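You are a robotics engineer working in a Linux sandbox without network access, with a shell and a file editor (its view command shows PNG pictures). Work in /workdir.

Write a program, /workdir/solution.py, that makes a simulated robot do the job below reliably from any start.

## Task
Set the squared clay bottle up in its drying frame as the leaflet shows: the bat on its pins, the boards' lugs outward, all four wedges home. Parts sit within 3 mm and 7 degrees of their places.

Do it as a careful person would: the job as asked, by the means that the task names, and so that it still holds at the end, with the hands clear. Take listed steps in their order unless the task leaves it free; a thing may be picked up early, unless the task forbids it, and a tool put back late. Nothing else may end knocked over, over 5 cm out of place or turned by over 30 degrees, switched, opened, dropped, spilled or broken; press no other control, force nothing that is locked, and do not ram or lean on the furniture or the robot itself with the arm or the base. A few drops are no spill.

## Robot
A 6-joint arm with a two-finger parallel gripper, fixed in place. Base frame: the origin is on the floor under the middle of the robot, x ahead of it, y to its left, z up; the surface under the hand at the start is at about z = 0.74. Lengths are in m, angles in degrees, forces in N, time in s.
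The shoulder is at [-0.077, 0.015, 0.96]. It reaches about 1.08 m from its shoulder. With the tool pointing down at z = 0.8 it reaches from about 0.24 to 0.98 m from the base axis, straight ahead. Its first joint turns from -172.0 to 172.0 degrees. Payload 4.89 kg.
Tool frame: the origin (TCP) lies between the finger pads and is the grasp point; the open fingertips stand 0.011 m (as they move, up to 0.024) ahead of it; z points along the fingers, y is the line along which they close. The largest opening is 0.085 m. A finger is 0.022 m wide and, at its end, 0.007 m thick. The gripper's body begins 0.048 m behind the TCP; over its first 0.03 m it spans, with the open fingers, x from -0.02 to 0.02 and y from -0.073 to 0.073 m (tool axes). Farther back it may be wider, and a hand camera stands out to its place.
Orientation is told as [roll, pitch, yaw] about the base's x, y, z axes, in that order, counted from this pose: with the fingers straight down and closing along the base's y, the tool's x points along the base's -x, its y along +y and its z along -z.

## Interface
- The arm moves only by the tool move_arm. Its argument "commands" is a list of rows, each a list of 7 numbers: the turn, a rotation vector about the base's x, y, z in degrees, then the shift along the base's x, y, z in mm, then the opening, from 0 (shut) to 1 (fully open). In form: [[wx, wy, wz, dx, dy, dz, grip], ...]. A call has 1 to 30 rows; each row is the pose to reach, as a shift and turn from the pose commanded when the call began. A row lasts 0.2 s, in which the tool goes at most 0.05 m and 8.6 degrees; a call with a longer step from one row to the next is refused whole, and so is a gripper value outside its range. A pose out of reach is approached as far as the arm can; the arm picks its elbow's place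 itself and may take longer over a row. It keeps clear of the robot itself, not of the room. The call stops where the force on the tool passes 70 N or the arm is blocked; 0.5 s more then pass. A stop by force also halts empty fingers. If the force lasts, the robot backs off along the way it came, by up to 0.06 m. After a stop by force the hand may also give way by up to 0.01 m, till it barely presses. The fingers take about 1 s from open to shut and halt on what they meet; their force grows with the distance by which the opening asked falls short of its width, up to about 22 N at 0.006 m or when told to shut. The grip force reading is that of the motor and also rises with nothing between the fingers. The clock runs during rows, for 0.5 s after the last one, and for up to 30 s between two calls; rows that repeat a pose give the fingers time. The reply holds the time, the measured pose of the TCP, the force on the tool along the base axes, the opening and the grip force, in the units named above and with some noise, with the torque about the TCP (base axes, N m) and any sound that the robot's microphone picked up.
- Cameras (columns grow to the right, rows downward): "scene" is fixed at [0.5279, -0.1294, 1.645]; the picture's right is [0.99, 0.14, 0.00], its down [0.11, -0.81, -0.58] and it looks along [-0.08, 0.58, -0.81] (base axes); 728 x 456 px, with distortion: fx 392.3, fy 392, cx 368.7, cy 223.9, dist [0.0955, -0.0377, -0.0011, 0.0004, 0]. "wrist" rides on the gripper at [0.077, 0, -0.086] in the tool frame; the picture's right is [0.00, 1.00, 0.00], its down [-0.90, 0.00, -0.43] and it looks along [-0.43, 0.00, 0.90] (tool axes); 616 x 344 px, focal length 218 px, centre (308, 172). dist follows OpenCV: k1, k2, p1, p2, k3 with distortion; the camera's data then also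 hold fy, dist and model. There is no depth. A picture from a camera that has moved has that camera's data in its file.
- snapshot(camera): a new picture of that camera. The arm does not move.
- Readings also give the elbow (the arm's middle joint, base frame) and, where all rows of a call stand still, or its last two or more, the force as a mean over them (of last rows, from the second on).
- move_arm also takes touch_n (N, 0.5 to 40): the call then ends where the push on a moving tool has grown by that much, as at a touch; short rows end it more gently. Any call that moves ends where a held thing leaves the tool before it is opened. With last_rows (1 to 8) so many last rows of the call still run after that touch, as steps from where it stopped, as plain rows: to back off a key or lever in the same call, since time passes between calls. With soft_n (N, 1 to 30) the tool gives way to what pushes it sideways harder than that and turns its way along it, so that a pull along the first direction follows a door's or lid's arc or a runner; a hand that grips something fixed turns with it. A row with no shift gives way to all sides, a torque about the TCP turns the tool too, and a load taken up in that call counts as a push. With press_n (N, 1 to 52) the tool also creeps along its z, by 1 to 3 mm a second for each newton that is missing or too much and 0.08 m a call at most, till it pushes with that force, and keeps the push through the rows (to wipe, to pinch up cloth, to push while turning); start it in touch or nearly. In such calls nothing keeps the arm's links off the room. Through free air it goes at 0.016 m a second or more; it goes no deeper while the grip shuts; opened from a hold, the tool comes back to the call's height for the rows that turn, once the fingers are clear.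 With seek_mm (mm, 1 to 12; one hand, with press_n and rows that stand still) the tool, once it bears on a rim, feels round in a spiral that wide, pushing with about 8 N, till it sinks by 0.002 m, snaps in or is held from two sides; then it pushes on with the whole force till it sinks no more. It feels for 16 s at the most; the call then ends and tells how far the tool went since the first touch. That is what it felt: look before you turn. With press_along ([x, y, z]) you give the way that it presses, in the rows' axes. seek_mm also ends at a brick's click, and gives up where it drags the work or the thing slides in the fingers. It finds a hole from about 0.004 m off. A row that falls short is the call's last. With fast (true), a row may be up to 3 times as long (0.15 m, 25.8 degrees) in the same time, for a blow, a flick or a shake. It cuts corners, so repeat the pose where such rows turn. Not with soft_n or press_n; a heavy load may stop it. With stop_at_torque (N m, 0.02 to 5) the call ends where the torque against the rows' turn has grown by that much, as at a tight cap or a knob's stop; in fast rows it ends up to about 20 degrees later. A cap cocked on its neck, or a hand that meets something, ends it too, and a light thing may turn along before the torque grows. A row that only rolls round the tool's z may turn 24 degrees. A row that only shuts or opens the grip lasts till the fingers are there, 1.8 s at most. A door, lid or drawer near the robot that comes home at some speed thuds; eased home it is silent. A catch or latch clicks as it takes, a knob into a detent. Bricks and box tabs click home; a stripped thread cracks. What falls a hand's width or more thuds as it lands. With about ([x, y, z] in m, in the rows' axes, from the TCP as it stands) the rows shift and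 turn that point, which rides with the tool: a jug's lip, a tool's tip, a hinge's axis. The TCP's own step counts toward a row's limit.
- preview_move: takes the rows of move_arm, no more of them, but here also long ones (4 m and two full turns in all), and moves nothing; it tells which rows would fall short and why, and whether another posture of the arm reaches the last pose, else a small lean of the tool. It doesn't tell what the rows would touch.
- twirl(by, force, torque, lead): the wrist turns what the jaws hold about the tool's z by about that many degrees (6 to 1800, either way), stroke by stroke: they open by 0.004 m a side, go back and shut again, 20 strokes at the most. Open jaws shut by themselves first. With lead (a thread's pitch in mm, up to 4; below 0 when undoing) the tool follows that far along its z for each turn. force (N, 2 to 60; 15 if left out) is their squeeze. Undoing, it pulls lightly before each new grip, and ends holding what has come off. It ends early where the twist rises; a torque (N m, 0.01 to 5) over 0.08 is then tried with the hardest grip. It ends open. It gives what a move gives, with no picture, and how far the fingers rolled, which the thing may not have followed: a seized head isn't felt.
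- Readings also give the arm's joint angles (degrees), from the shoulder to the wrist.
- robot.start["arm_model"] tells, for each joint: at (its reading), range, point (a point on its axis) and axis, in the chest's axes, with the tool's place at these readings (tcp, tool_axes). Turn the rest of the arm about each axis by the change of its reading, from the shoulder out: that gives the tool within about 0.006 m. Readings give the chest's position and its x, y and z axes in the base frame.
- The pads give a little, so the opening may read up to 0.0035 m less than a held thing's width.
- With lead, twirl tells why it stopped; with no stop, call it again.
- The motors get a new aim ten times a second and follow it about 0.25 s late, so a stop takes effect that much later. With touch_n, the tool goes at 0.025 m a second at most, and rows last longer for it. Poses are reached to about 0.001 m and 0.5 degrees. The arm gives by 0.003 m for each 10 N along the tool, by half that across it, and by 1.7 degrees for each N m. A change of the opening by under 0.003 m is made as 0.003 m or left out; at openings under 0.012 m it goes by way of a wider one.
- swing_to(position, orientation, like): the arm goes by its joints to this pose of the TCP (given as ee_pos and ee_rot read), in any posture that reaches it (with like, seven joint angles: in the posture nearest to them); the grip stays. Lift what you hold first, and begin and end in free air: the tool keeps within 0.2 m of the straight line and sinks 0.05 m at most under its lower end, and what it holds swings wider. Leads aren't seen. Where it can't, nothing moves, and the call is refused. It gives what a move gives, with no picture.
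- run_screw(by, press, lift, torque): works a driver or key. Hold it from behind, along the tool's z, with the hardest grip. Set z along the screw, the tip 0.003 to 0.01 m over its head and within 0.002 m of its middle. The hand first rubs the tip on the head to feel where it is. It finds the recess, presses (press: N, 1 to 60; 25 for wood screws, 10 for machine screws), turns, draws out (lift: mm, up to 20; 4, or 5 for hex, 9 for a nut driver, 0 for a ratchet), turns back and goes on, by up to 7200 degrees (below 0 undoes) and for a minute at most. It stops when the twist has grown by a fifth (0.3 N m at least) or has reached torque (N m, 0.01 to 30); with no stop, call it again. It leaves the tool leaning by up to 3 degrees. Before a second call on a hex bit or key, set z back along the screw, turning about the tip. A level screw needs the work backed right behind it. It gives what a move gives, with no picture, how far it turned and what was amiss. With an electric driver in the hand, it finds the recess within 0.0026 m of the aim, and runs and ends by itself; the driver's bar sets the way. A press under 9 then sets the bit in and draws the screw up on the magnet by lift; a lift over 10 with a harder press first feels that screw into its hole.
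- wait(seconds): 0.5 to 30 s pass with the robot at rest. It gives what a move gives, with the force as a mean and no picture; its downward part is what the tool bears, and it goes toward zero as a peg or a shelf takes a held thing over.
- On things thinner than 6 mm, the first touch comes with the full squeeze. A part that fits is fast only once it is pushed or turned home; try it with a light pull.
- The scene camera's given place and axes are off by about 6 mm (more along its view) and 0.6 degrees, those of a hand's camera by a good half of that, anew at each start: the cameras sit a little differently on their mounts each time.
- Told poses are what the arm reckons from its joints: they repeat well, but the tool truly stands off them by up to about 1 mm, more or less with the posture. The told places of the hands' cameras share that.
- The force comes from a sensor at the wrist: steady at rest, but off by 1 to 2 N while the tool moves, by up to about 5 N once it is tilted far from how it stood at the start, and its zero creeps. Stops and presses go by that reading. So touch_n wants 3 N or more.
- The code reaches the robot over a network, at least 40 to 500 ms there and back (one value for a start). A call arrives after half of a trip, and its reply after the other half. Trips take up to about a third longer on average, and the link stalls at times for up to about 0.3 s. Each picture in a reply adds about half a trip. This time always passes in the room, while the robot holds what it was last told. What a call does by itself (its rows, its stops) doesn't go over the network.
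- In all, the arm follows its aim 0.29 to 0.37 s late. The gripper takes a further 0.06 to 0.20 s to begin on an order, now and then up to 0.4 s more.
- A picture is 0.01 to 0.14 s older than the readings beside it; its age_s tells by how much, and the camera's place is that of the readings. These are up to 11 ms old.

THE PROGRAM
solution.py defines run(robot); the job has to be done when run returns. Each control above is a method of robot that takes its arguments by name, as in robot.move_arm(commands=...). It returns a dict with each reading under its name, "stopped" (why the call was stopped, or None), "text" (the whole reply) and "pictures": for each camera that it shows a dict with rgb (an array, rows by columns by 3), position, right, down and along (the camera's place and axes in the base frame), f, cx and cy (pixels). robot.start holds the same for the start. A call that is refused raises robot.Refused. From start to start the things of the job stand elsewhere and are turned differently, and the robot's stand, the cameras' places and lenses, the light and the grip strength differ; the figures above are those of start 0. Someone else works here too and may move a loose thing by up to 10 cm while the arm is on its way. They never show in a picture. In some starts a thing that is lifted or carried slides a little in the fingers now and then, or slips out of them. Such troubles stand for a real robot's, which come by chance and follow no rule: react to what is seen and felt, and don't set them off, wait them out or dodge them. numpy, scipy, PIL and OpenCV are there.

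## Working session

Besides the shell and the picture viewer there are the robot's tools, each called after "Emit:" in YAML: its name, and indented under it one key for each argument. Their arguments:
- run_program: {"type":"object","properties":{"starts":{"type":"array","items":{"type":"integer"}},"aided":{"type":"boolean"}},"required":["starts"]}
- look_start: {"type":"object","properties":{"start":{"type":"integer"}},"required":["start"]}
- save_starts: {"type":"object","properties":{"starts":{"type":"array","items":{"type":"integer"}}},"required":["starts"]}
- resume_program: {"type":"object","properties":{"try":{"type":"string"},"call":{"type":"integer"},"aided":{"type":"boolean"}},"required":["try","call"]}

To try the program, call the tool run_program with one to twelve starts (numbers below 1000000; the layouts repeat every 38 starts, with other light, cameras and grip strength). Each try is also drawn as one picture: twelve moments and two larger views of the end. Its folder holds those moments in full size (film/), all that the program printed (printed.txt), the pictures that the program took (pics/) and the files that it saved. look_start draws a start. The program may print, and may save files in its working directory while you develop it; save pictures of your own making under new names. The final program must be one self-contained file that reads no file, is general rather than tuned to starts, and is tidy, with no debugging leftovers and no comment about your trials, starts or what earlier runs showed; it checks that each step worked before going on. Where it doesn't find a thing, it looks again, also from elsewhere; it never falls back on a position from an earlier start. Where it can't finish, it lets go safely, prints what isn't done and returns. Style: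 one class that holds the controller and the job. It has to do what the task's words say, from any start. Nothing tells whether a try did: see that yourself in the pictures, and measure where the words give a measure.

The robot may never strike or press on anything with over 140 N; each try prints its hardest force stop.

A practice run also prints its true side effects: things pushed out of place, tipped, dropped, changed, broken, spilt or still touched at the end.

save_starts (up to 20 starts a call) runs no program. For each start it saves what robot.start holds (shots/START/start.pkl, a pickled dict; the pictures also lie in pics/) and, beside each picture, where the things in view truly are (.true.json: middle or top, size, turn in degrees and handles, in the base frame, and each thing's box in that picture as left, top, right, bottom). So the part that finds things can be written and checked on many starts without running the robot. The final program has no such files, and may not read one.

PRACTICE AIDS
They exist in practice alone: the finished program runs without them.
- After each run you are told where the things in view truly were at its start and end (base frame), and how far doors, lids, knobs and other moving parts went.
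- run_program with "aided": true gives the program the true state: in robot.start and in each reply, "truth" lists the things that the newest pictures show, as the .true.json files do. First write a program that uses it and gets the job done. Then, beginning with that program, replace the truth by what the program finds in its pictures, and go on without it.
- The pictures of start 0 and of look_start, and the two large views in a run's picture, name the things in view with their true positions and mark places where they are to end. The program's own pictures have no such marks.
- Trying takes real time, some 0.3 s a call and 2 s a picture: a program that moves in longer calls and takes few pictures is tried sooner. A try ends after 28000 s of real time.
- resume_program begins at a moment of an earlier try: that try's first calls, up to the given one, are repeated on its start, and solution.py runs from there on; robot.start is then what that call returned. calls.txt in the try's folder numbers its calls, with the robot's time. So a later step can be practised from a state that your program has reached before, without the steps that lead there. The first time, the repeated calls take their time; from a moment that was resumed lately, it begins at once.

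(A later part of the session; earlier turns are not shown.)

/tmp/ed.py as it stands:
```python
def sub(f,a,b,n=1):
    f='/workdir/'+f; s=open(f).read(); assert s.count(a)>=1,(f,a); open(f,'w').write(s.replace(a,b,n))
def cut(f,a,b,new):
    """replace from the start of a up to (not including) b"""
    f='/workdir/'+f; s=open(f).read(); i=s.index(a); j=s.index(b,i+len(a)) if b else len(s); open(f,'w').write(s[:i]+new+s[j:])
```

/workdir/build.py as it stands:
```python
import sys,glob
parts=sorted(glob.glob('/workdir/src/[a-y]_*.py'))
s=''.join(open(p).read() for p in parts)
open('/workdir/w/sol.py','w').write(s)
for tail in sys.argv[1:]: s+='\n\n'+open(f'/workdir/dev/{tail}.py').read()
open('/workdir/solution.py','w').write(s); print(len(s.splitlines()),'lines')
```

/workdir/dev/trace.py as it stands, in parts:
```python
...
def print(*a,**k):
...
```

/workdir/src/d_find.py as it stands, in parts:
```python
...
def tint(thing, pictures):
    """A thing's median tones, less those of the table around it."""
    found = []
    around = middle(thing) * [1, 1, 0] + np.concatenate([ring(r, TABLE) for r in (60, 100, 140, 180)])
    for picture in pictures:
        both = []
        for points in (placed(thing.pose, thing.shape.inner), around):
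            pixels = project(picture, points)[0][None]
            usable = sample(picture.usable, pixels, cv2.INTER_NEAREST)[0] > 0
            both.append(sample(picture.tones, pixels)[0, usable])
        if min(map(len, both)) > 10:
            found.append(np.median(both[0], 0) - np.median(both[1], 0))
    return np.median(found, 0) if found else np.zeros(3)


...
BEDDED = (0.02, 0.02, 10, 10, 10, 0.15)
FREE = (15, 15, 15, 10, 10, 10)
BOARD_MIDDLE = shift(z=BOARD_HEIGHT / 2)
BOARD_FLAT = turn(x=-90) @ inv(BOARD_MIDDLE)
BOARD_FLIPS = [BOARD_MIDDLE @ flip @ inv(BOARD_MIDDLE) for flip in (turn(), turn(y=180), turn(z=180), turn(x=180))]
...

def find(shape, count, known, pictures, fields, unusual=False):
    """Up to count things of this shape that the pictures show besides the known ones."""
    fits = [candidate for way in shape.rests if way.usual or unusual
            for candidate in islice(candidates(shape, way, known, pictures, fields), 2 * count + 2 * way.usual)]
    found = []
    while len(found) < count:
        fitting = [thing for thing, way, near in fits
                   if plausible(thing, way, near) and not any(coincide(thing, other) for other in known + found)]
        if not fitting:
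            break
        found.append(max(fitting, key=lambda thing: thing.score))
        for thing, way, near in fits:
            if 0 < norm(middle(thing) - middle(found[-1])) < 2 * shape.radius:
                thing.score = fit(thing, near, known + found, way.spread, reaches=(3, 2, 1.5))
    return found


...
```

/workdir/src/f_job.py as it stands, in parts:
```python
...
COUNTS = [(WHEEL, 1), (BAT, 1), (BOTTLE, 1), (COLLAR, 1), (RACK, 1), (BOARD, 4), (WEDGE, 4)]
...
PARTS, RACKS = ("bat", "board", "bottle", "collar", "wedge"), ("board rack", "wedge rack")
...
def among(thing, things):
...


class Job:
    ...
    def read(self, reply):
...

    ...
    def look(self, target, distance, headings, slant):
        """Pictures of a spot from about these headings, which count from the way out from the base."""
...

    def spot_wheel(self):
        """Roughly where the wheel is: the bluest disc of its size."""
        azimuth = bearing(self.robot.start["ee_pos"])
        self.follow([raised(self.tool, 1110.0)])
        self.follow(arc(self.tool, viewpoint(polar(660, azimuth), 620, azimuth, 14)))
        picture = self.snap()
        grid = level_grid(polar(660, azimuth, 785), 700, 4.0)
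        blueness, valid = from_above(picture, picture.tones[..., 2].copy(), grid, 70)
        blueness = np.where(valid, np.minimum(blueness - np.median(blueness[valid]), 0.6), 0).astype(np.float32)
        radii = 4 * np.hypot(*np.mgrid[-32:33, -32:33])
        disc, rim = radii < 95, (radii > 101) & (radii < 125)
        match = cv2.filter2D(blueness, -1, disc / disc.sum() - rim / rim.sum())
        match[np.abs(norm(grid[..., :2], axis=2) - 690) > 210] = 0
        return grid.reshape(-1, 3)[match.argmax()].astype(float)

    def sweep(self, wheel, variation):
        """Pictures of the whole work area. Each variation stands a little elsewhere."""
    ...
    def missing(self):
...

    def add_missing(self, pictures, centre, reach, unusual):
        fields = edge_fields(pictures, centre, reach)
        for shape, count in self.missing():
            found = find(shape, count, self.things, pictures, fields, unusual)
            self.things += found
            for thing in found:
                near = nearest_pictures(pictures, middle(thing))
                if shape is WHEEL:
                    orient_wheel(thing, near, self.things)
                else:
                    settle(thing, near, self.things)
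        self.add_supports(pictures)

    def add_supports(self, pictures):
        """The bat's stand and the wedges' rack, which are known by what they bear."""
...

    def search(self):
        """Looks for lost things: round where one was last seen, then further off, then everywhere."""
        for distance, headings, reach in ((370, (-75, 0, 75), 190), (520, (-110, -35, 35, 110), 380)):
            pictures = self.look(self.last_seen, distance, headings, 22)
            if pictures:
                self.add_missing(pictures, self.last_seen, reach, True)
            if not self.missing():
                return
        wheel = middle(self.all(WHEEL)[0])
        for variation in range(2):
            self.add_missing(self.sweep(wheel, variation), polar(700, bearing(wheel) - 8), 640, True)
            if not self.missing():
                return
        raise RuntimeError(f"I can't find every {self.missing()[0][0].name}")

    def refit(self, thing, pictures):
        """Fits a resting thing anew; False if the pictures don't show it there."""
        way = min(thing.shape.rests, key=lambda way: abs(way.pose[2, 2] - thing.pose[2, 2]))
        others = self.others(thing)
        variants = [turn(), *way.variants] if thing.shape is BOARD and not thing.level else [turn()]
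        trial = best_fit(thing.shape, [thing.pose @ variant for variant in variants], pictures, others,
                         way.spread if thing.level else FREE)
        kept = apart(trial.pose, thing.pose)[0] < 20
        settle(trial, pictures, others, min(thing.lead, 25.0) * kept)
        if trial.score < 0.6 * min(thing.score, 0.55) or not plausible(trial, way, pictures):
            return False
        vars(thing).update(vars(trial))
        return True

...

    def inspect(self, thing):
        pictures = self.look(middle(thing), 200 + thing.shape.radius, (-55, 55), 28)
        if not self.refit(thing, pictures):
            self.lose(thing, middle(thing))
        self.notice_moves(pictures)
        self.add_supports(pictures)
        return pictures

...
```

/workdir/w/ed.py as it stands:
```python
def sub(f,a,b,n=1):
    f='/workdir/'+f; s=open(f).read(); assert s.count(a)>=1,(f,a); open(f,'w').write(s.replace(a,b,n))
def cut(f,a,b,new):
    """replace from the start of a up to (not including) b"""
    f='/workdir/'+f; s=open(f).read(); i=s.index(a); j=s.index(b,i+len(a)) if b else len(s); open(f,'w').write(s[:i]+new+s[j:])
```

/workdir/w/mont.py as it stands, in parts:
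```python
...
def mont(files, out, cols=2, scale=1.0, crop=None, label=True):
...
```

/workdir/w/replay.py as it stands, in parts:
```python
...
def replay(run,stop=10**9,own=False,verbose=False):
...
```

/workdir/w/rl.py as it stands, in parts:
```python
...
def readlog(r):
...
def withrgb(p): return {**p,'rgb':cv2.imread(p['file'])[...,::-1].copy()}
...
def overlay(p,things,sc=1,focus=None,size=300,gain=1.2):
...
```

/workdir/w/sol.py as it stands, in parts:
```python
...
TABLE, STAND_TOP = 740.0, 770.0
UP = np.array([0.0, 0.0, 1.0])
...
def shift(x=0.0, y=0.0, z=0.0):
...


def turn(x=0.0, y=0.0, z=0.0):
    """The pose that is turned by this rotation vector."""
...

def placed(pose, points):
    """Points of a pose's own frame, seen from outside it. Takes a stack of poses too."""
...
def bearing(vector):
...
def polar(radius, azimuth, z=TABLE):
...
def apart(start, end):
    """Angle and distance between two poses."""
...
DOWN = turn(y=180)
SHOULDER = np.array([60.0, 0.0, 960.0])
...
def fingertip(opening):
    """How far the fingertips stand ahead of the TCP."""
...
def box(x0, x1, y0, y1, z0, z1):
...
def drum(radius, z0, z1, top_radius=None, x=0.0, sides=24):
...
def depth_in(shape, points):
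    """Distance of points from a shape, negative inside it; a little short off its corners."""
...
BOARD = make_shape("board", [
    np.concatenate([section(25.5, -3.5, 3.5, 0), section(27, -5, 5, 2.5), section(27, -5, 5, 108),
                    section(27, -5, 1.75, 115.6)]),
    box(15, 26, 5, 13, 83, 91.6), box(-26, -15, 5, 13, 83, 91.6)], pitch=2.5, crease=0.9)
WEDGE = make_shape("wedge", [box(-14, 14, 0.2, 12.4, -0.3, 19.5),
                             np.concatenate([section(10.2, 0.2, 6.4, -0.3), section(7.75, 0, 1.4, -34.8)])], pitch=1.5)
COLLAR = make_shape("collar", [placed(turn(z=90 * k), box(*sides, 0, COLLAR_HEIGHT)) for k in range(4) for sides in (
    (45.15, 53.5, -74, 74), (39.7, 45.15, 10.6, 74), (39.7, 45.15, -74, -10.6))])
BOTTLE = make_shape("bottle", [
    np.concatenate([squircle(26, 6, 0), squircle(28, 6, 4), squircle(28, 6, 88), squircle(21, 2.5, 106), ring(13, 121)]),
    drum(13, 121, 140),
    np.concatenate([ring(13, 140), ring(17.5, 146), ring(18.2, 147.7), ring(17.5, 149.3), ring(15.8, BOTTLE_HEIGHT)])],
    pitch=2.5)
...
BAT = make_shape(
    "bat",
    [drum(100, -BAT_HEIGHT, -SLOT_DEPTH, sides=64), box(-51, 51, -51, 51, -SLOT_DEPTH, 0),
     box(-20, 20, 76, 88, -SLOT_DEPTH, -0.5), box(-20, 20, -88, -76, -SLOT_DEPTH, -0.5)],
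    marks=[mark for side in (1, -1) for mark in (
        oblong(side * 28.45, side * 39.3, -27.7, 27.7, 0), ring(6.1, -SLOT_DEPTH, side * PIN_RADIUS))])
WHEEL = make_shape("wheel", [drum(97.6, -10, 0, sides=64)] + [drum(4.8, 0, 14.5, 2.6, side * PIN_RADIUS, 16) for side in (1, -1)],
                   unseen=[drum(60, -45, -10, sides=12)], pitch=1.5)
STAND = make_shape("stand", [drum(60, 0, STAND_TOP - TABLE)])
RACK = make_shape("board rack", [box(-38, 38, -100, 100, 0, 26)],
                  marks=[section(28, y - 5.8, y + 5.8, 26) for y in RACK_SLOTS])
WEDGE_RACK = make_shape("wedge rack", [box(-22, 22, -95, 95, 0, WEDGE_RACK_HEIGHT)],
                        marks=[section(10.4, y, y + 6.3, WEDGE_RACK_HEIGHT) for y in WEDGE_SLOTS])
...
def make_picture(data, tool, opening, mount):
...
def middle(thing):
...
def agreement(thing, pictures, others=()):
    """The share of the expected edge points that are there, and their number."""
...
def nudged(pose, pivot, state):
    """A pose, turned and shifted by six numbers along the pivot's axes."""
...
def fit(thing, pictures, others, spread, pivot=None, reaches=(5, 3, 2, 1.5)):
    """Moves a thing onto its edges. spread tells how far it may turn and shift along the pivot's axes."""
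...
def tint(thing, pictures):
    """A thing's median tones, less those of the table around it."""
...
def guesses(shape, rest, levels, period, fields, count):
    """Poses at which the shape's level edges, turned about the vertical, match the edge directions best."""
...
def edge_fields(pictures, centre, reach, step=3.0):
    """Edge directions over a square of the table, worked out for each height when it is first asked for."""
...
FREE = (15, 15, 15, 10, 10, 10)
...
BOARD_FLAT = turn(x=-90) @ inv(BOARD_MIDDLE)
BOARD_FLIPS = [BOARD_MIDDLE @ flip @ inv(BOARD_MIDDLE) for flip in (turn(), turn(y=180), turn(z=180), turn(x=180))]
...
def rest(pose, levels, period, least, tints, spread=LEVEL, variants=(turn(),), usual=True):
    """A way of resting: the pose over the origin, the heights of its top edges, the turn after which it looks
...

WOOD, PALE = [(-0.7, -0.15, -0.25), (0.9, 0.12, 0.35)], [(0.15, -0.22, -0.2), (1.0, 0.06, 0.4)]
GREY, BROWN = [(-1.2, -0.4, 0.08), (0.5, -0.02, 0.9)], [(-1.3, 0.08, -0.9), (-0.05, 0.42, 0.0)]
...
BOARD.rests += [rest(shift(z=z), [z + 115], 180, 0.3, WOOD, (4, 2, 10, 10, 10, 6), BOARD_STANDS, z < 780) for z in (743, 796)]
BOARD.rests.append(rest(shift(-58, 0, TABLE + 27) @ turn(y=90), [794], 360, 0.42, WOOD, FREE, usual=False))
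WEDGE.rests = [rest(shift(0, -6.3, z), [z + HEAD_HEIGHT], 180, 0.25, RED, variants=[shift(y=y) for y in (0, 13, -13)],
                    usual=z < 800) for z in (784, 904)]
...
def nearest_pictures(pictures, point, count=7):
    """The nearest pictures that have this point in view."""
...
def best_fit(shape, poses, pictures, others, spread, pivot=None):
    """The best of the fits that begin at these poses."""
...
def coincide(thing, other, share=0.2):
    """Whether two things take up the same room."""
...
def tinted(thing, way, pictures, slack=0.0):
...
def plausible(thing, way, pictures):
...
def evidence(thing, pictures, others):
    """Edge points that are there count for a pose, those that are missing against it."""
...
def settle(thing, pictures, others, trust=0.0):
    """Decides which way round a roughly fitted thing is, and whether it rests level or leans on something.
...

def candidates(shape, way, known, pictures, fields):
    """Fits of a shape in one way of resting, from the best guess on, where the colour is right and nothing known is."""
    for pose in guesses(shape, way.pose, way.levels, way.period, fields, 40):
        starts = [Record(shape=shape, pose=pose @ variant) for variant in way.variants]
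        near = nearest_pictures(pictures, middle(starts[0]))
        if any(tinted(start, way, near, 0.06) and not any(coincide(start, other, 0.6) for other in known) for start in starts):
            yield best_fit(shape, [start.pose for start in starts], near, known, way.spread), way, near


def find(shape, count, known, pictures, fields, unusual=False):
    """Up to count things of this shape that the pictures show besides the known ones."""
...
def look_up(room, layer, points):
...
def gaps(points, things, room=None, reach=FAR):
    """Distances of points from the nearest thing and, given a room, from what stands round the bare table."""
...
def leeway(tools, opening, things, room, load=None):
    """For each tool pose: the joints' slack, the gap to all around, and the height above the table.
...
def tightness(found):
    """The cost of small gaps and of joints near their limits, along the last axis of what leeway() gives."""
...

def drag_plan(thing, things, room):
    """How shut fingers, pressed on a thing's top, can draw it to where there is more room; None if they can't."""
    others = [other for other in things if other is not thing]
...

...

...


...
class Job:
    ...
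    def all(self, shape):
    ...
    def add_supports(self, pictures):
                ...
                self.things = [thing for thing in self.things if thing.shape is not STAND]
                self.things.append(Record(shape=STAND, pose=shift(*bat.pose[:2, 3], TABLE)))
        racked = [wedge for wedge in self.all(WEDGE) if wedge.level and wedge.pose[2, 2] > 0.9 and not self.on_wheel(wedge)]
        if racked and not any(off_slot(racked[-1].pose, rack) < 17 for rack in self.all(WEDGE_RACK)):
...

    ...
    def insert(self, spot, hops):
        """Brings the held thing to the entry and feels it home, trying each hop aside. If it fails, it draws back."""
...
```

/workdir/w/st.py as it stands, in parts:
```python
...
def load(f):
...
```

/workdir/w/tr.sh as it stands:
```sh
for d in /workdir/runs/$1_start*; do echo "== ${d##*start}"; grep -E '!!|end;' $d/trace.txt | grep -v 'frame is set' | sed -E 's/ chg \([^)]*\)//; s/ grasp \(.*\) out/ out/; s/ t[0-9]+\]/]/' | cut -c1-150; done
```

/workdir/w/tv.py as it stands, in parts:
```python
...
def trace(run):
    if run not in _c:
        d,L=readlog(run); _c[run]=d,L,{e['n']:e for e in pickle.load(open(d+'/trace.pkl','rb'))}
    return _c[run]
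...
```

View /workdir/w/m1.png

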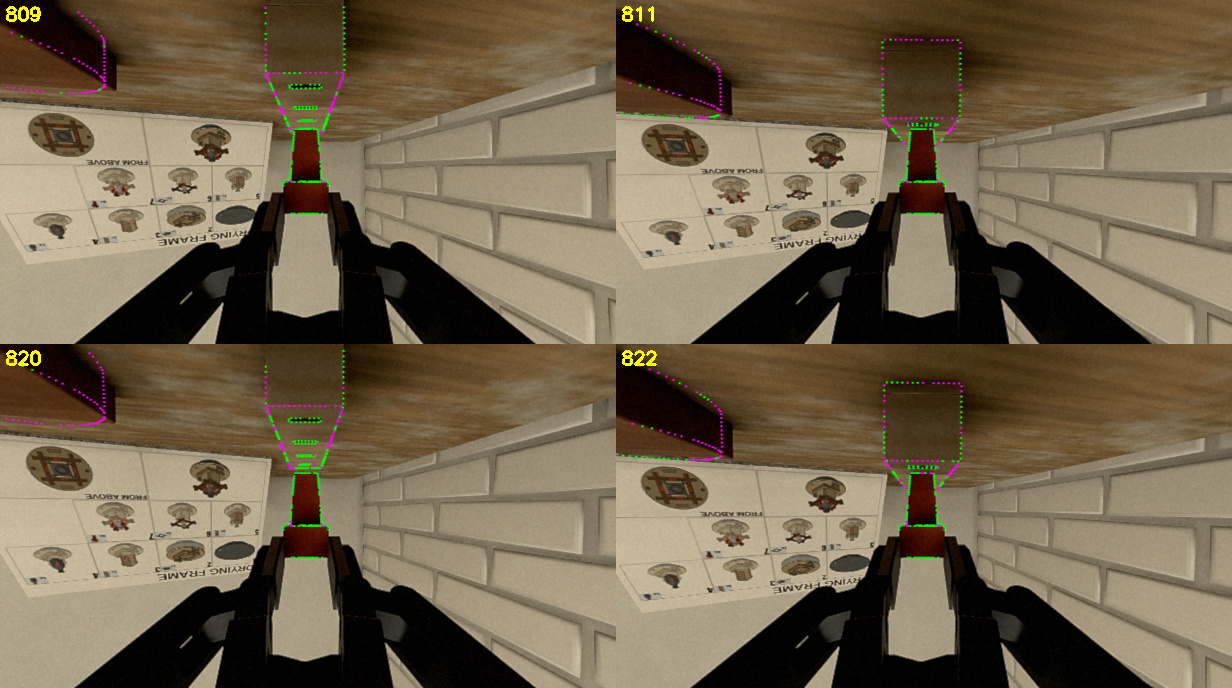

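```bash
cd /workdir && cat > /tmp/e.py <<'E'
import sys; sys.path.insert(0,'/workdir/w')
from ed import *
sub('src/a_base.py','[drum(60, 0, STAND_TOP - TABLE)]','[box(-50, 50, -50, 50, 0, STAND_TOP - TABLE)]')
sub('src/f_job.py','''                self.things.append(Record(shape=STAND, pose=shift(*bat.pose[:2, 3], TABLE)))
''','''                self.things.append(Record(shape=STAND, pose=shift(*bat.pose[:2, 3], TABLE), merit=0.0))
        for stand in self.all(STAND):
            orient_stand(stand, nearest_pictures(pictures, middle(stand), 3), self.others(stand))
''')
sub('src/d_find.py','''def candidates(''','''def orient_stand(stand, pictures, others):
    """Turns the stand as these pictures show it, if they show it better than any before."""
    trial = best_fit(STAND, [stand.pose @ turn(z=yaw) for yaw in range(0, 90, 10)], pictures, others, (0.1, 0.1, 5, 2, 2, 0.2))
    merit = evidence(trial, pictures, others)
    if merit > stand.merit:
        stand.pose, stand.merit = trial.pose, merit


def candidates(''')
sub('src/d_find.py','''WOOD, PALE =''','''def leaning_board(roll, pitch):
    """A board with one edge or corner on the table."""
    pose = turn(x=pitch) @ turn(y=roll) @ BOARD_FLAT
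    heights = placed(pose, BOARD.points)[:, 2]
    levels = range(746, round(TABLE + np.ptp(heights)) + 7, 13)
    return rest(shift(z=TABLE - heights.min()) @ pose, levels, 360, 0.42, WOOD, FREE, BOARD_FLIPS[::2], False)


WOOD, PALE =''')
sub('src/d_find.py','''BOARD.rests.append(rest(shift(-58, 0, TABLE + 27) @ turn(y=90), [794], 360, 0.42, WOOD, FREE, usual=False))
''','''BOARD.rests += [leaning_board(*angles) for angles in ((90, 0), (90, 10), (33, 0), (62, 0), (0, 32), (0, 56), (35, 18), (-35, 18))]
''')
cut('src/e_plan.py','def drag_plan(',None,'''def pressing_tools(thing):
    """Tool poses whose shut fingertips lie on top of a thing; the upright ones and those near its middle first."""
    core = thing.shape.inner.mean(0)
    tips = np.array([[-11.0, 0, fingertip(0)], [11.0, 0, fingertip(0)]])
    tools = []
    for along in (0, 0.5, -0.5) if thing.shape is BOARD else (0,):
        column = placed(thing.pose, core[None] + along * thing.shape.radius * UP) + np.arange(0, 60, 0.25)[:, None] * UP
        top = column[gaps(column, [thing]).argmin() + (gaps(column, [thing]) < 0).sum()]
        for lean, heading, side in product((0, 15, 30, 42, 52), range(0, 360, 30), (0, 180)):
            tool = turn(z=heading) @ turn(y=-lean) @ DOWN @ turn(z=side)
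            ends = placed(tool, tips)
            tools.append(shift(*(top - (ends[ends[:, 2].argmin()] if lean else ends.mean(0)))) @ tool)
    return np.array(tools)


def drag_plan(thing, things, room):
    """How shut fingers, pressed on a thing's top, can draw it to where there is more room; None if they can't."""
    others = [other for other in things if other is not thing]
    points = placed(thing.pose, thing.shape.points[:600])
    allowed = min(gaps(points, others).min() - 1.0, 4.0)

    def merit(way):
        room_there = min(gaps(points + way, others).min(), look_up(room, room.inside, points + way).min() - 20)
        return room_there - max(0.0, norm((middle(thing) + way - SHOULDER)[:2]) - 880) - 0.05 * norm(way)

    ways = [polar(reach, azimuth, 0.0) for reach in (40, 80, 120, 160) for azimuth in range(0, 360, 20)]
    ways = [way for way in ways if merit(way) > merit(0 * way) + 5
            and gaps(points + np.linspace(0.1, 1, 10)[:, None, None] * way, others).min() > allowed]
    tools = pressing_tools(thing)
    tools = tools[tightness(leeway(np.stack([tools, shift(z=30) @ tools], 1), 0, others, room)) < np.inf][:40]
    for way in sorted(ways, key=merit, reverse=True)[:10 if len(tools) else 0]:
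        steps = [shift(*(share * way + rise * UP)) for share, rise in ((0, 0), (0.2, 0), (0.4, 0), (0.7, 0), (1, 0), (1, 30))]
        costs = tightness(leeway(np.array(steps) @ tools[:, None], 0, others, room)) + np.arange(len(tools)) * 0.02
        if costs.min() < np.inf:
            return Record(thing=thing, tool=tools[costs.argmin()], way=way)
    return None
''')
sub('src/e_plan.py','''        top = column[gaps(column, [thing]).argmin() + (gaps(column, [thing]) < 0).sum()]
''','''        top = column[(gaps(column, [thing]) > 0).argmax()]
''')
E
python /tmp/e.py; python build.py log trace; python -c "
import sys; sys.path.insert(0,'w')
from sol import *
for s in (BOARD,WEDGE,BOTTLE,COLLAR,BAT): print(s.name,s.inner.mean(0).round(1),s.radius,depth_in(s,s.inner.mean(0)[None]))
for r in BOARD.rests: print(r.levels, r.pose[2,:3].round(2))
"
```

```text
1844 lines
board [ 0.7  0.  61.7] 64.42701296816422 [-5.]
wedge [-1.2  6.6  9. ] 31.16989733701412 [-5.79360054]
bottle [ 0.5 -0.  56.9] 81.6094236655432 [-27.46177773]
collar [-4.  -0.8  8.1] 91.66378783358236 [35.70344175]
bat [-2.6  2.4 -9. ] 101.02665229375226 [-9.]
[753] [ 0. -1.  0.]
[772] [ 0. -1.  0.]
[795] [ 0. -1.  0.]
[818] [ 0. -1.  0.]
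[858] [0. 0. 1.]
[911] [0. 0. 1.]
range(746, 801, 13) [-1. -0.  0.]
range(746, 820, 13) [-0.98 -0.    0.17]
range(746, 791, 13) [-0.54 -0.84  0.  ]
range(746, 802, 13) [-0.88 -0.47  0.  ]
range(746, 815, 13) [ 0.   -0.85  0.53]
range(746, 848, 13) [ 0.   -0.56  0.83]
range(746, 818, 13) [-0.55 -0.78  0.31]
range(746, 818, 13) [ 0.55 -0.78  0.31]
```

```bash
cd /workdir && cat > /tmp/e.py <<'E'
import sys; sys.path.insert(0,'/workdir/w')
from ed import *
cut('src/f_job.py','    def search(self):','    def refit(','''    def hunts(self):
        """Pictures, with the square they cover: round where a thing was last seen, then further off, then everywhere."""
        spot, wheel = self.last_seen, middle(self.all(WHEEL)[0])
        yield self.look(spot, 370, (-75, 0, 75), 22), spot, 190
        yield self.look(spot, 520, (-110, -35, 35, 110), 22), spot, 380
        for variation in range(2):
            yield self.sweep(wheel, variation), polar(700, bearing(wheel) - 8), 640

    def search(self):
        """Looks for lost things. A doubtful find has to bear a closer look."""
        for pictures, centre, reach in self.hunts():
            known = list(self.things)
            if pictures:
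                self.add_missing(pictures, centre, reach, True)
            for thing in self.things:
                if not among(thing, known) and thing.shape.name in PARTS and thing.score < 0.45:
                    if not self.refit(thing, self.close_look(thing)):
                        self.things = self.others(thing)
            if not self.missing():
                return
        raise RuntimeError(f"I can't find every {self.missing()[0][0].name}")

''')
sub('src/f_job.py','''    def inspect(self, thing):
        pictures = self.look(middle(thing), 200 + thing.shape.radius, (-55, 55), 28)
''','''    def inspect(self, thing):
        pictures = self.close_look(thing)
''')
sub('src/f_job.py','''    def spot_wheel(self):''','''    def close_look(self, thing):
        return self.look(middle(thing), 200 + thing.shape.radius, (-55, 55), 28)

    def spot_wheel(self):''')
E
python /tmp/e.py; python build.py log trace
cat > w/t_search.py <<'E'
"""re-runs the finder on every logged search (first group of pictures), with the map as it was"""
import sys,re; sys.path.insert(0,'/workdir/w')
from rl import *
ALL={s.name:s for s in (BOARD,WEDGE,COLLAR,BOTTLE,BAT,WHEEL,STAND,RACK,WEDGE_RACK)}
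def th(t): return '%s%s %.2f t%.0f r%.0f%s'%(t.shape.name,middle(t).round().astype(int).tolist(),t.score,np.degrees(np.arccos(t.pose[2,2])),np.degrees(np.arcsin(abs(t.pose[2,0]))),'' if t.level else '~')
for run in sys.argv[1:]:
    d,L=readlog(run); T={t['n']:t for t in pickle.load(open(d+'/trace.pkl','rb'))}; txt=open(d+'/trace.txt').read().split('\n')
    for i,l in enumerate(txt):
        m=re.match(r'\[(\d+) .*!! search \[(.*)\]',l)
        if not m: continue
        n0=int(m[1]); spot=np.array(m[2].split(),float); f=[x for x in txt[i:] if '] found' in x][0]; n1=int(re.match(r'\[(\d+)',f)[1])
        E=[T[n] for n in sorted(T) if n0<n<=n1]
        if not E: continue
        P=[make_picture(withrgb(L[e['n']][2]['pictures']['wrist']),e['tool'],e['opening'],inv(e['tool'])@e['camera']) for e in E]
        new=[(a,np.array(eval(b))) for a,b in re.findall(r'([a-z][a-z ]*)(\[[-\d, ]+\])',f.split('found ')[1].split('|')[0])]
        K=[Record(shape=ALL[n],pose=p,score=s,level=True) for n,p,s,h in E[-1]['things']]
        K=[k for k in K if not any(k.shape.name==a.strip() and norm(middle(k)-b)<2 for a,b in new)]
        t=time.time(); F=edge_fields(P,spot,190); o=[]
        for shape,c in COUNTS:
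            c-=sum(k.shape is shape for k in K)
            if c>0:
                for x in find(shape,c,K,P,F,True): settle(x,nearest_pictures(P,middle(x)),K); o.append(th(x))
        print(run,n0,'%.0fs'%(time.time()-t),o,'| was',f.split('found ')[1].split('|')[0],flush=True)
E
timeout 570 python w/t_search.py 023_start15 023_start13 023_start0 023_start7
```

```text
1854 lines
023_start15 101 12s ['board[709, 172, 746] 0.72 t84 r0'] | was board[709, 172, 746] 0.72 L110 t84 
023_start15 205 14s ['board[721, 435, 818] 0.27 t6 r5~'] | was board[721, 435, 818] 0.27 L8 t6~ 
023_start15 217 12s [] | was  
023_start15 364 13s ['board[626, 482, 761] 0.60 t78 r1~'] | was board[626, 482, 761] 0.60 L12 t78~ 
023_start15 376 12s ['board[570, 569, 786] 0.41 t165 r5~'] | was board[570, 569, 786] 0.40 L21 t165~ 
023_start15 388 13s ['board[635, 390, 749] 0.62 t90 r0'] | was board[635, 390, 749] 0.62 L45 t90 
023_start15 418 13s ['board[657, 368, 773] 0.48 t97 r1~'] | was board[657, 368, 773] 0.48 L30 t97~ 
023_start15 620 2s ['wedge[320, 769, 746] 0.47 t90 r0'] | was wedge[320, 769, 746] 0.47 L21 t90 
023_start15 759 2s ['wedge[111, 734, 746] 0.49 t90 r0'] | was wedge[111, 734, 746] 0.49 L70 t90 
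023_start15 781 2s ['wedge[55, 763, 746] 0.54 t90 r0'] | was wedge[55, 763, 746] 0.54 L96 t90 
023_start13 42 5s ['bat[380, 513, 812] 0.65 t2 r0~'] | was bat[380, 513, 812] 0.65 L0 t2~ 
023_start13 179 1s ['bottle[282, 411, 815] 0.49 t0 r0'] | was bottle[282, 411, 815] 0.49 L0 t0 
023_start13 286 12s ['board[641, 96, 749] 0.63 t90 r0'] | was board[641, 96, 749] 0.63 L69 t90 
023_start0 90 12s ['board[686, 177, 749] 0.63 t90 r0'] | was board[686, 177, 749] 0.63 L50 t90 
023_start7 278 12s ['board[801, 109, 746] 0.68 t84 r0'] | was board[801, 109, 746] 0.68 L61 t84 
023_start7 493 3s ['wedge[438, 599, 746] 0.46 t90 r0'] | was wedge[438, 599, 746] 0.46 L38 t90 
```

```bash
cd /workdir && cat > /tmp/a.py <<'E'
import sys,re; sys.path.insert(0,'/workdir/w')
from rl import *
ALL={s.name:s for s in (BOARD,WEDGE,COLLAR,BOTTLE,BAT,WHEEL,STAND,RACK,WEDGE_RACK)}
d,L=readlog('023_start15'); T={t['n']:t for t in pickle.load(open(d+'/trace.pkl','rb'))}
def pics(ns): return [make_picture(withrgb(L[e['n']][2]['pictures']['wrist']),e['tool'],e['opening'],inv(e['tool'])@e['camera']) for e in (T[n] for n in ns)]
K=[Record(shape=ALL[n],pose=p,score=s,level=True) for n,p,s,h in T[224]['things']]
P=pics([207,209,211,220,222,224])
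rng=np.random.default_rng(0); R=[]
for i in range(500):
    ax=(turn(z=rng.uniform(-50,-10)+90+180*rng.integers(2))@turn(x=rng.uniform(-20,20))@turn(y=rng.uniform(40,140)+180*rng.integers(2))@BOARD_FLAT)
    t=Record(shape=BOARD,pose=shift(*np.array([590,430,772])+rng.normal(0,[14,14,6]))@ax); t.score=fit(t,P,K,FREE,reaches=(6,4,3,2)); R.append(t)
R.sort(key=lambda t:-t.score)
for t in R[:5]: print(round(t.score,2),middle(t),t.pose[2,:3],tint(t,P))
b=R[0]; b.score=fit(b,P,K,FREE); print(b.score,[round(agreement(b,[p],K)[0],2) for p in P])
cv2.imwrite('/workdir/w/m1.png',mont([overlay(p,[b],focus=b,size=300) for p in P],3)) if 0 else None
ims=[cv2.resize(overlay(p,[b],focus=b,size=300),(300,300)) for p in P]; cv2.imwrite('/workdir/w/m1.png',np.vstack([np.hstack(ims[:3]),np.hstack(ims[3:])]))
pickle.dump(b.pose,open('/tmp/b.pkl','wb'))
F=edge_fields(P[:3],np.array([589,458,770.]),190)
for way in BOARD.rests:
    G=guesses(BOARD,way.pose,way.levels,way.period,F,40); D=[norm(middle(Record(shape=BOARD,pose=g))-middle(b)) for g in G]; i=int(np.argmin(D))
    s=Record(shape=BOARD,pose=G[i]); r=best_fit(BOARD,[G[i]@v for v in way.variants],P[:3],K,way.spread)
    print(way.pose[2,:3],i,round(D[i]),'ang %.0f'%min(apart(G[i]@f,b.pose)[0] for f in BOARD.flips),tint(s,P[:3]),'-> %.2f'%r.score,round(norm(middle(r)-middle(b))))
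E
python /tmp/a.py
```

```text
0.55 [590.01 443.97 780.65] [ 0.96 -0.05  0.27] [ 0.48 -0.04  0.05]
0.42 [588.69 435.98 781.1 ] [-0.96  0.05  0.27] [ 0.5  -0.05  0.07]
0.42 [588.65 435.87 781.15] [-0.96  0.05  0.27] [ 0.49 -0.05  0.07]
0.36 [589.1  449.07 778.86] [-0.94 -0.24 -0.25] [ 0.48 -0.05  0.09]
0.36 [599.13 442.02 778.12] [ 0.96 -0.05  0.26] [ 0.46 -0.05  0.07]
0.5512547475418483 [np.float64(0.61), np.float64(0.54), np.float64(0.5), np.float64(0.54), np.float64(0.6), np.float64(0.46)]
[ 0. -1.  0.] 38 37 ang 89 [ 0.43 -0.05  0.07] -> 0.29 15
[ 0. -1.  0.] 27 38 ang 96 [-0.23  0.06 -0.15] -> 0.21 43
[ 0. -1.  0.] 25 21 ang 88 [ 0.22 -0.06  0.11] -> 0.20 23
[ 0. -1.  0.] 16 41 ang 88 [-0.43  0.04 -0.14] -> 0.26 50
[0. 0. 1.] 25 49 ang 75 [ 0.27 -0.06  0.12] -> 0.16 42
[0. 0. 1.] 12 76 ang 87 [-0.07  0.04 -0.14] -> 0.11 83
[-1. -0.  0.] 17 14 ang 19 [ 0.53 -0.05  0.06] -> 0.29 3
[-0.98 -0.    0.17] 1 10 ang 26 [ 0.5  -0.04  0.06] -> 0.21 13
[-0.54 -0.84  0.  ] 25 38 ang 66 [-0.27  0.05 -0.14] -> 0.22 43
[-0.88 -0.47  0.  ] 27 14 ang 29 [ 0.43 -0.04  0.05] -> 0.21 4
[ 0.   -0.85  0.53] 28 24 ang 96 [-0.1  -0.01  0.01] -> 0.18 26
[ 0.   -0.56  0.83] 13 39 ang 79 [-0.26  0.03 -0.08] -> 0.14 49
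[-0.55 -0.78  0.31] 27 48 ang 76 [-0.23  0.04 -0.13] -> 0.27 56
[ 0.55 -0.78  0.31] 35 38 ang 53 [ 0.27 -0.05  0.1 ] -> 0.26 43
```

View /workdir/w/m1.png

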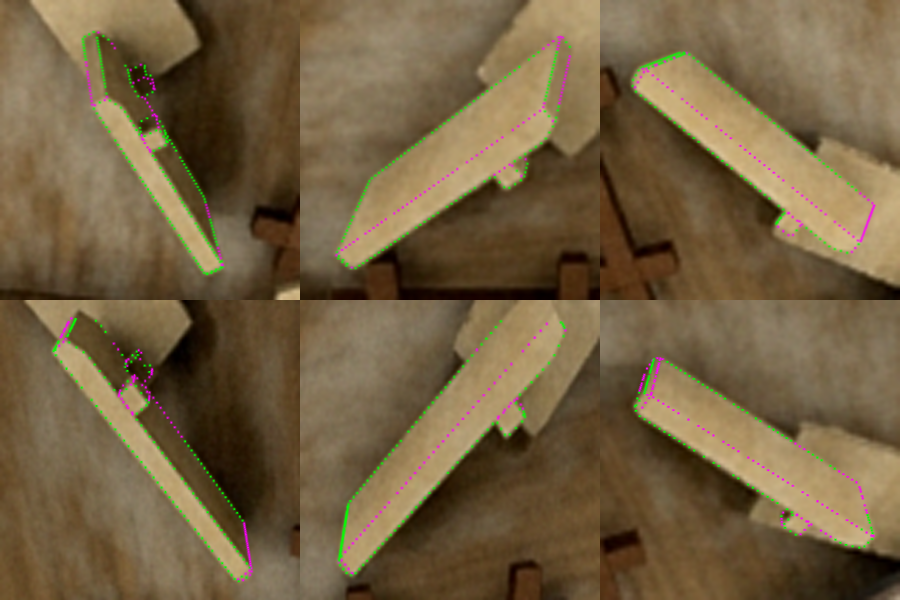

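```bash
cd /workdir && cat > /tmp/a.py <<'E'
import sys,re; sys.path.insert(0,'/workdir/w')
from rl import *
ALL={s.name:s for s in (BOARD,WEDGE,COLLAR,BOTTLE,BAT,WHEEL,STAND,RACK,WEDGE_RACK)}
d,L=readlog('023_start15'); T={t['n']:t for t in pickle.load(open(d+'/trace.pkl','rb'))}
def pics(ns): return [make_picture(withrgb(L[e['n']][2]['pictures']['wrist']),e['tool'],e['opening'],inv(e['tool'])@e['camera']) for e in (T[n] for n in ns)]
K=[Record(shape=ALL[n],pose=p,score=s,level=True) for n,p,s,h in T[224]['things']]
B=Record(shape=BOARD,pose=pickle.load(open('/tmp/b.pkl','rb')))
def shaken(thing,pictures,others,rng,count):
    best=Record(**vars(thing)); 
    for k in range(count):
        flip=thing.shape.flips[rng.integers(len(thing.shape.flips))] if k%3==0 else turn()
        trial=Record(shape=thing.shape,pose=nudged(best.pose@flip,shift(*middle(best)),rng.normal(0,[9,9,4,4,4,5])))
        trial.score=fit(trial,pictures,others,FREE,reaches=(6,3.5,2,1.5))
        if trial.score>best.score: best=trial
    return best
for ns in ([207,209,211],[220,222,224],[227,229,231,233]):
    P=pics(ns); F=edge_fields(P,np.array([589,458,770.]),190); t0=time.time()
    C=[(t,i,near) for i,way in enumerate(BOARD.rests) for t,w,near in islice(candidates(BOARD,way,K,P,F),2+2*way.usual)]
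    print(ns,'cand %.0fs'%(time.time()-t0))
    C=[c for c in C if not any(coincide(c[0],o) for o in K)]
    C.sort(key=lambda c:-c[0].score)
    for t,i,near in C[:12]:
        t0=time.time(); r=[shaken(t,near,K,np.random.default_rng(s),40) for s in range(2)]
        print(i,'%.2f'%t.score,round(norm(middle(t)-middle(B))),tint(t,near),tinted(t,BOARD.rests[0],near),'->',[('%.2f'%x.score,round(norm(middle(x)-middle(B)))) for x in r],'%.1fs'%((time.time()-t0)/2))
E
python /tmp/a.py
```

```text
[207, 209, 211] cand 13s
4 0.33 137 [ 0.49 -0.07  0.12] True -> [('0.37', 134), ('0.36', 137)] 0.7s
0 0.32 137 [ 0.55 -0.06  0.09] True -> [('0.68', 174), ('0.67', 173)] 1.0s
11 0.30 96 [-0.34 -0.01  0.08] False -> [('0.30', 96), ('0.31', 96)] 1.1s
1 0.30 134 [ 0.56 -0.05  0.09] True -> [('0.65', 173), ('0.71', 174)] 1.0s
3 0.29 142 [ 0.44 -0.06  0.1 ] True -> [('0.67', 173), ('0.69', 173)] 0.9s
7 0.25 39 [ 0.49 -0.07  0.12] True -> [('0.26', 45), ('0.26', 45)] 1.2s
9 0.25 123 [-0.98  0.1  -0.39] False -> [('0.33', 123), ('0.31', 152)] 0.8s
2 0.23 102 [-0.3   0.03 -0.14] False -> [('0.27', 101), ('0.27', 103)] 1.1s
9 0.23 157 [-0.66  0.12 -0.19] False -> [('0.34', 158), ('0.35', 162)] 0.9s
7 0.21 13 [ 0.47 -0.05  0.07] True -> [('0.40', 16), ('0.56', 0)] 1.2s
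6 0.19 113 [-0.4 -0.   0. ] False -> [('0.39', 115), ('0.55', 130)] 0.7s
5 0.17 134 [ 0.09 -0.   -0.01] False -> [('0.18', 129), ('0.20', 152)] 1.0s
[220, 222, 224] cand 13s
3 0.41 171 [ 0.57 -0.09  0.21] True -> [('0.73', 173), ('0.73', 173)] 1.0s
7 0.32 115 [-0.37  0.02 -0.09] False -> [('0.32', 115), ('0.32', 115)] 0.8s
6 0.31 114 [-0.28  0.02 -0.09] False -> [('0.32', 115), ('0.48', 130)] 0.8s
12 0.27 155 [-0.24  0.01 -0.06] False -> [('0.29', 154), ('0.29', 155)] 1.0s
6 0.26 120 [-0.42  0.06 -0.15] False -> [('0.48', 150), ('0.50', 130)] 0.6s
4 0.25 119 [ 0.36 -0.05  0.19] True -> [('0.25', 119), ('0.25', 122)] 0.4s
3 0.22 102 [-0.06  0.   -0.05] False -> [('0.22', 102), ('0.23', 105)] 0.7s
11 0.22 155 [ 0.61 -0.1   0.23] True -> [('0.73', 173), ('0.73', 173)] 1.1s
4 0.20 145 [-0.55  0.17 -0.02] False -> [('0.25', 153), ('0.22', 158)] 1.1s
7 0.20 39 [ 0.35 -0.06  0.11] True -> [('0.25', 29), ('0.28', 39)] 1.1s
9 0.20 116 [-0.33  0.02 -0.01] False -> [('0.23', 116), ('0.24', 114)] 0.9s
4 0.18 118 [ 0.54 -0.07  0.13] True -> [('0.19', 116), ('0.31', 137)] 1.1s
[227, 229, 231, 233] cand 13s
7 0.57 0 [ 0.45 -0.04  0.06] True -> [('0.57', 0), ('0.57', 0)] 1.3s
0 0.38 136 [ 0.51 -0.06  0.11] True -> [('0.73', 172), ('0.77', 173)] 1.2s
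5 0.28 211 [ 0.05  0.02 -0.04] False -> [('0.37', 198), ('0.37', 237)] 0.6s
9 0.28 88 [ 0.42 -0.04  0.07] True -> [('0.32', 89), ('0.31', 89)] 1.0s
1 0.28 144 [0.1 0.  0. ] False -> [('0.62', 146), ('0.75', 167)] 0.9s
4 0.27 153 [ 0.3  -0.03  0.1 ] True -> [('0.76', 182), ('0.61', 157)] 0.5s
3 0.27 151 [ 0.52 -0.07  0.12] True -> [('0.79', 174), ('0.78', 173)] 1.1s
4 0.26 188 [-0.24  0.   -0.05] False -> [('0.31', 195), ('0.35', 185)] 0.6s
11 0.24 155 [ 0.58 -0.1   0.21] True -> [('0.79', 173), ('0.37', 157)] 1.1s
7 0.24 103 [-0.63  0.07 -0.26] False -> [('0.69', 172), ('0.73', 145)] 0.6s
13 0.23 91 [-0.4   0.07 -0.13] False -> [('0.27', 97), ('0.26', 88)] 1.1s
9 0.22 126 [ 0.22 -0.02 -0.  ] True -> [('0.81', 161), ('0.55', 152)] 0.4s
```

```bash
cd /workdir && cat > /tmp/e.py <<'E'
import sys; sys.path.insert(0,'/workdir/w')
from ed import *
sub('src/d_find.py','''def find(shape, count,''','''def shake(thing, pictures, others):
    """Improves a poor fit by fitting anew from poses scattered round it."""
    random, flips = np.random.default_rng(0), thing.shape.flips
    for turn_over in range(70):
        scatter = random.normal(0, (9, 9, 4, 4, 4, 5))
        trial = Record(shape=thing.shape, pose=nudged(thing.pose @ flips[turn_over % len(flips)], shift(*middle(thing)), scatter))
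        trial.score = fit(trial, pictures, others, FREE, reaches=(6, 3.5, 2, 1.5))
        if trial.score > thing.score and not any(coincide(trial, other) for other in others):
            vars(thing).update(vars(trial))


def find(shape, count,''')
sub('src/d_find.py','''    found = []
    while len(found) < count:
''','''    hopeful = sorted(((thing, near) for thing, way, near in fits if tinted(thing, way, near)
                      and not any(coincide(thing, other) for other in known)), key=lambda pair: -pair[0].score)
    if unusual and sum(thing.score > DOUBTFUL for thing, near in hopeful) < count:
        for thing, near in hopeful[:8]:
            shake(thing, near, known)
    found = []
    while len(found) < count:
''')
sub('src/d_find.py','FREE = (15, 15, 15, 10, 10, 10)\n','FREE = (15, 15, 15, 10, 10, 10)\nDOUBTFUL = 0.45\n')
sub('src/f_job.py','''                if not among(thing, known) and thing.shape.name in PARTS and thing.score < 0.45:
                    if not self.refit(thing, self.close_look(thing)):
                        self.things = self.others(thing)
''','''                if thing.shape.name in PARTS and not among(thing, known) and (thing.score < DOUBTFUL or not thing.level):
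                    if not self.refit(thing, self.close_look(thing)):
                        self.things = self.others(thing)
''')
sub('src/f_job.py','key=lambda way: abs(way.pose[2, 2] - thing.pose[2, 2]))','key=lambda way: norm(np.abs(way.pose[2, :3]) - np.abs(thing.pose[2, :3])))')
E
python /tmp/e.py; python build.py log trace; (timeout 570 python w/t_search.py 023_start15 > /tmp/o1.txt &  timeout 570 python w/t_search.py $(cd runs; ls -d 018* 019* 020* 021* | grep -v _start13) > /tmp/o2.txt; wait); cat /tmp/o1.txt /tmp/o2.txt
```

```text
1871 lines
023_start15 101 13s ['board[709, 172, 746] 0.72 t84 r0'] | was board[709, 172, 746] 0.72 L110 t84 
023_start15 205 28s ['board[590, 444, 780] 0.56 t74 r74~'] | was board[721, 435, 818] 0.27 L8 t6~ 
023_start15 217 26s ['board[760, 450, 750] 0.72 t83 r6~'] | was  
023_start15 364 15s ['board[626, 482, 761] 0.60 t78 r1~'] | was board[626, 482, 761] 0.60 L12 t78~ 
023_start15 376 22s ['board[571, 568, 785] 0.43 t165 r5~'] | was board[570, 569, 786] 0.40 L21 t165~ 
023_start15 388 15s ['board[635, 390, 749] 0.62 t90 r0'] | was board[635, 390, 749] 0.62 L45 t90 
023_start15 418 15s ['board[657, 368, 773] 0.48 t97 r1~'] | was board[657, 368, 773] 0.48 L30 t97~ 
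023_start15 620 2s ['wedge[320, 769, 746] 0.47 t90 r0'] | was wedge[320, 769, 746] 0.47 L21 t90 
023_start15 759 3s ['wedge[111, 734, 746] 0.49 t90 r0'] | was wedge[111, 734, 746] 0.49 L70 t90 
023_start15 781 2s ['wedge[55, 763, 746] 0.54 t90 r0'] | was wedge[55, 763, 746] 0.54 L96 t90 
018_start24 312 13s ['board[1010, 287, 746] 0.60 t84 r0'] | was board[1010, 287, 746] 0.60 L97 t84 
018_start24 329 13s ['board[890, 185, 746] 0.73 t84 r0'] | was board[890, 185, 746] 0.74 L119 t84 
019_start11 299 13s ['board[1025, 142, 749] 0.57 t90 r0'] | was board[1025, 142, 749] 0.57 L87 t90 
019_start11 315 12s ['board[939, 71, 749] 0.65 t90 r0'] | was board[939, 71, 749] 0.65 L60 t90 
019_start4 70 14s ['board[922, 273, 749] 0.59 t90 r0'] | was board[922, 273, 749] 0.59 L48 t90 
019_start4 349 15s ['board[578, 414, 749] 0.57 t90 r0'] | was board[578, 414, 749] 0.57 L54 t90 
019_start9 276 15s ['board[621, -201, 746] 0.71 t84 r0'] | was board[621, -201, 746] 0.71 L95 t84 
020_start12 41 5s ['bat[330, 683, 792] 0.68 t5 r2~'] | was bat[330, 683, 792] 0.68 L0 t5~ 
021_start16 161 15s ['bottle[603, 394, 777] 0.48 t90 r42~'] | was bottle[606, 397, 768] 0.25 L0 t90 
021_start16 173 17s ['bottle[603, 394, 776] 0.44 t89 r42~'] | was bottle[602, 396, 771] 0.39 L0 t85~ 
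021_start16 192 2s ['bottle[627, 384, 768] 0.45 t90 r0'] | was bottle[627, 384, 768] 0.45 L0 t90 
021_start16 328 14s ['board[900, 385, 746] 0.63 t84 r0'] | was board[900, 385, 746] 0.63 L67 t84 
021_start16 427 6s ['collar[488, 474, 906] 0.67 t17 r0~'] | was collar[488, 474, 906] 0.67 L0 t17~ 
021_start17 212 14s ['board[615, -235, 746] 0.72 t84 r0'] | was board[615, -235, 746] 0.72 L100 t84 
021_start17 291 14s ['board[781, -388, 746] 0.76 t84 r0'] | was board[781, -388, 746] 0.76 L104 t84 
021_start21 46 5s ['bat[449, 449, 811] 0.61 t9 r1~'] | was bat[449, 449, 811] 0.61 L0 t9~ 
```

```bash
cd /workdir && cat > /tmp/e.py <<'E'
import sys; sys.path.insert(0,'/workdir/w')
from ed import *
cut('src/f_job.py','''            found = find(shape, count, self.things, pictures, fields, unusual)''','''        self.add_supports(pictures)

    def add_supports''','''            found = find(shape, count, self.things, pictures, fields, unusual)
            for thing in found:
                refine = orient_wheel if shape is WHEEL else settle
                refine(thing, nearest_pictures(pictures, middle(thing)), self.things + found)
            self.things += [thing for thing in found if not self.is_double(thing)]
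''')
sub('src/f_job.py','''    def add_missing(self,''','''    def is_double(self, trial, thing=None):
        """Whether a fit has ended on another known thing of its kind."""
        return any(coincide(trial, other, 0.6) for other in self.all(trial.shape) if other is not thing)

    def add_missing(self,''')
sub('src/f_job.py','''or not plausible(trial, way, pictures):''','''or not plausible(trial, way, pictures) or self.is_double(trial, thing):''')
E
python /tmp/e.py; python build.py log trace; cat > w/mkstate.py <<'E'
import sys; sys.path.insert(0,'/workdir/w')
from replay import *
for run in sys.argv[1:]:
    g=replay(run,30,own=True); J=g['J']
    pickle.dump(dict(things=[(t.shape.name,t.pose,getattr(t,'score',0),getattr(t,'level',1)) for t in J.things],room=J.room,tool=J.tool),open('/workdir/w/state_%s.pkl'%run.split('start')[1],'wb'))
E
python w/mkstate.py 023_start0 023_start7 023_start13 021_start17 020_start10 019_start9 > /dev/null & python w/mkstate.py 023_start15 023_start18 023_start22 020_start3 019_start11 021_start21 >/dev/null; wait; ls w/state_*
```

```text
1872 lines
w/state_0.pkl
w/state_10.pkl
w/state_11.pkl
w/state_13.pkl
w/state_15.pkl
w/state_17.pkl
w/state_18.pkl
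w/state_21.pkl
w/state_22.pkl
w/state_3.pkl
w/state_7.pkl
w/state_9.pkl
```

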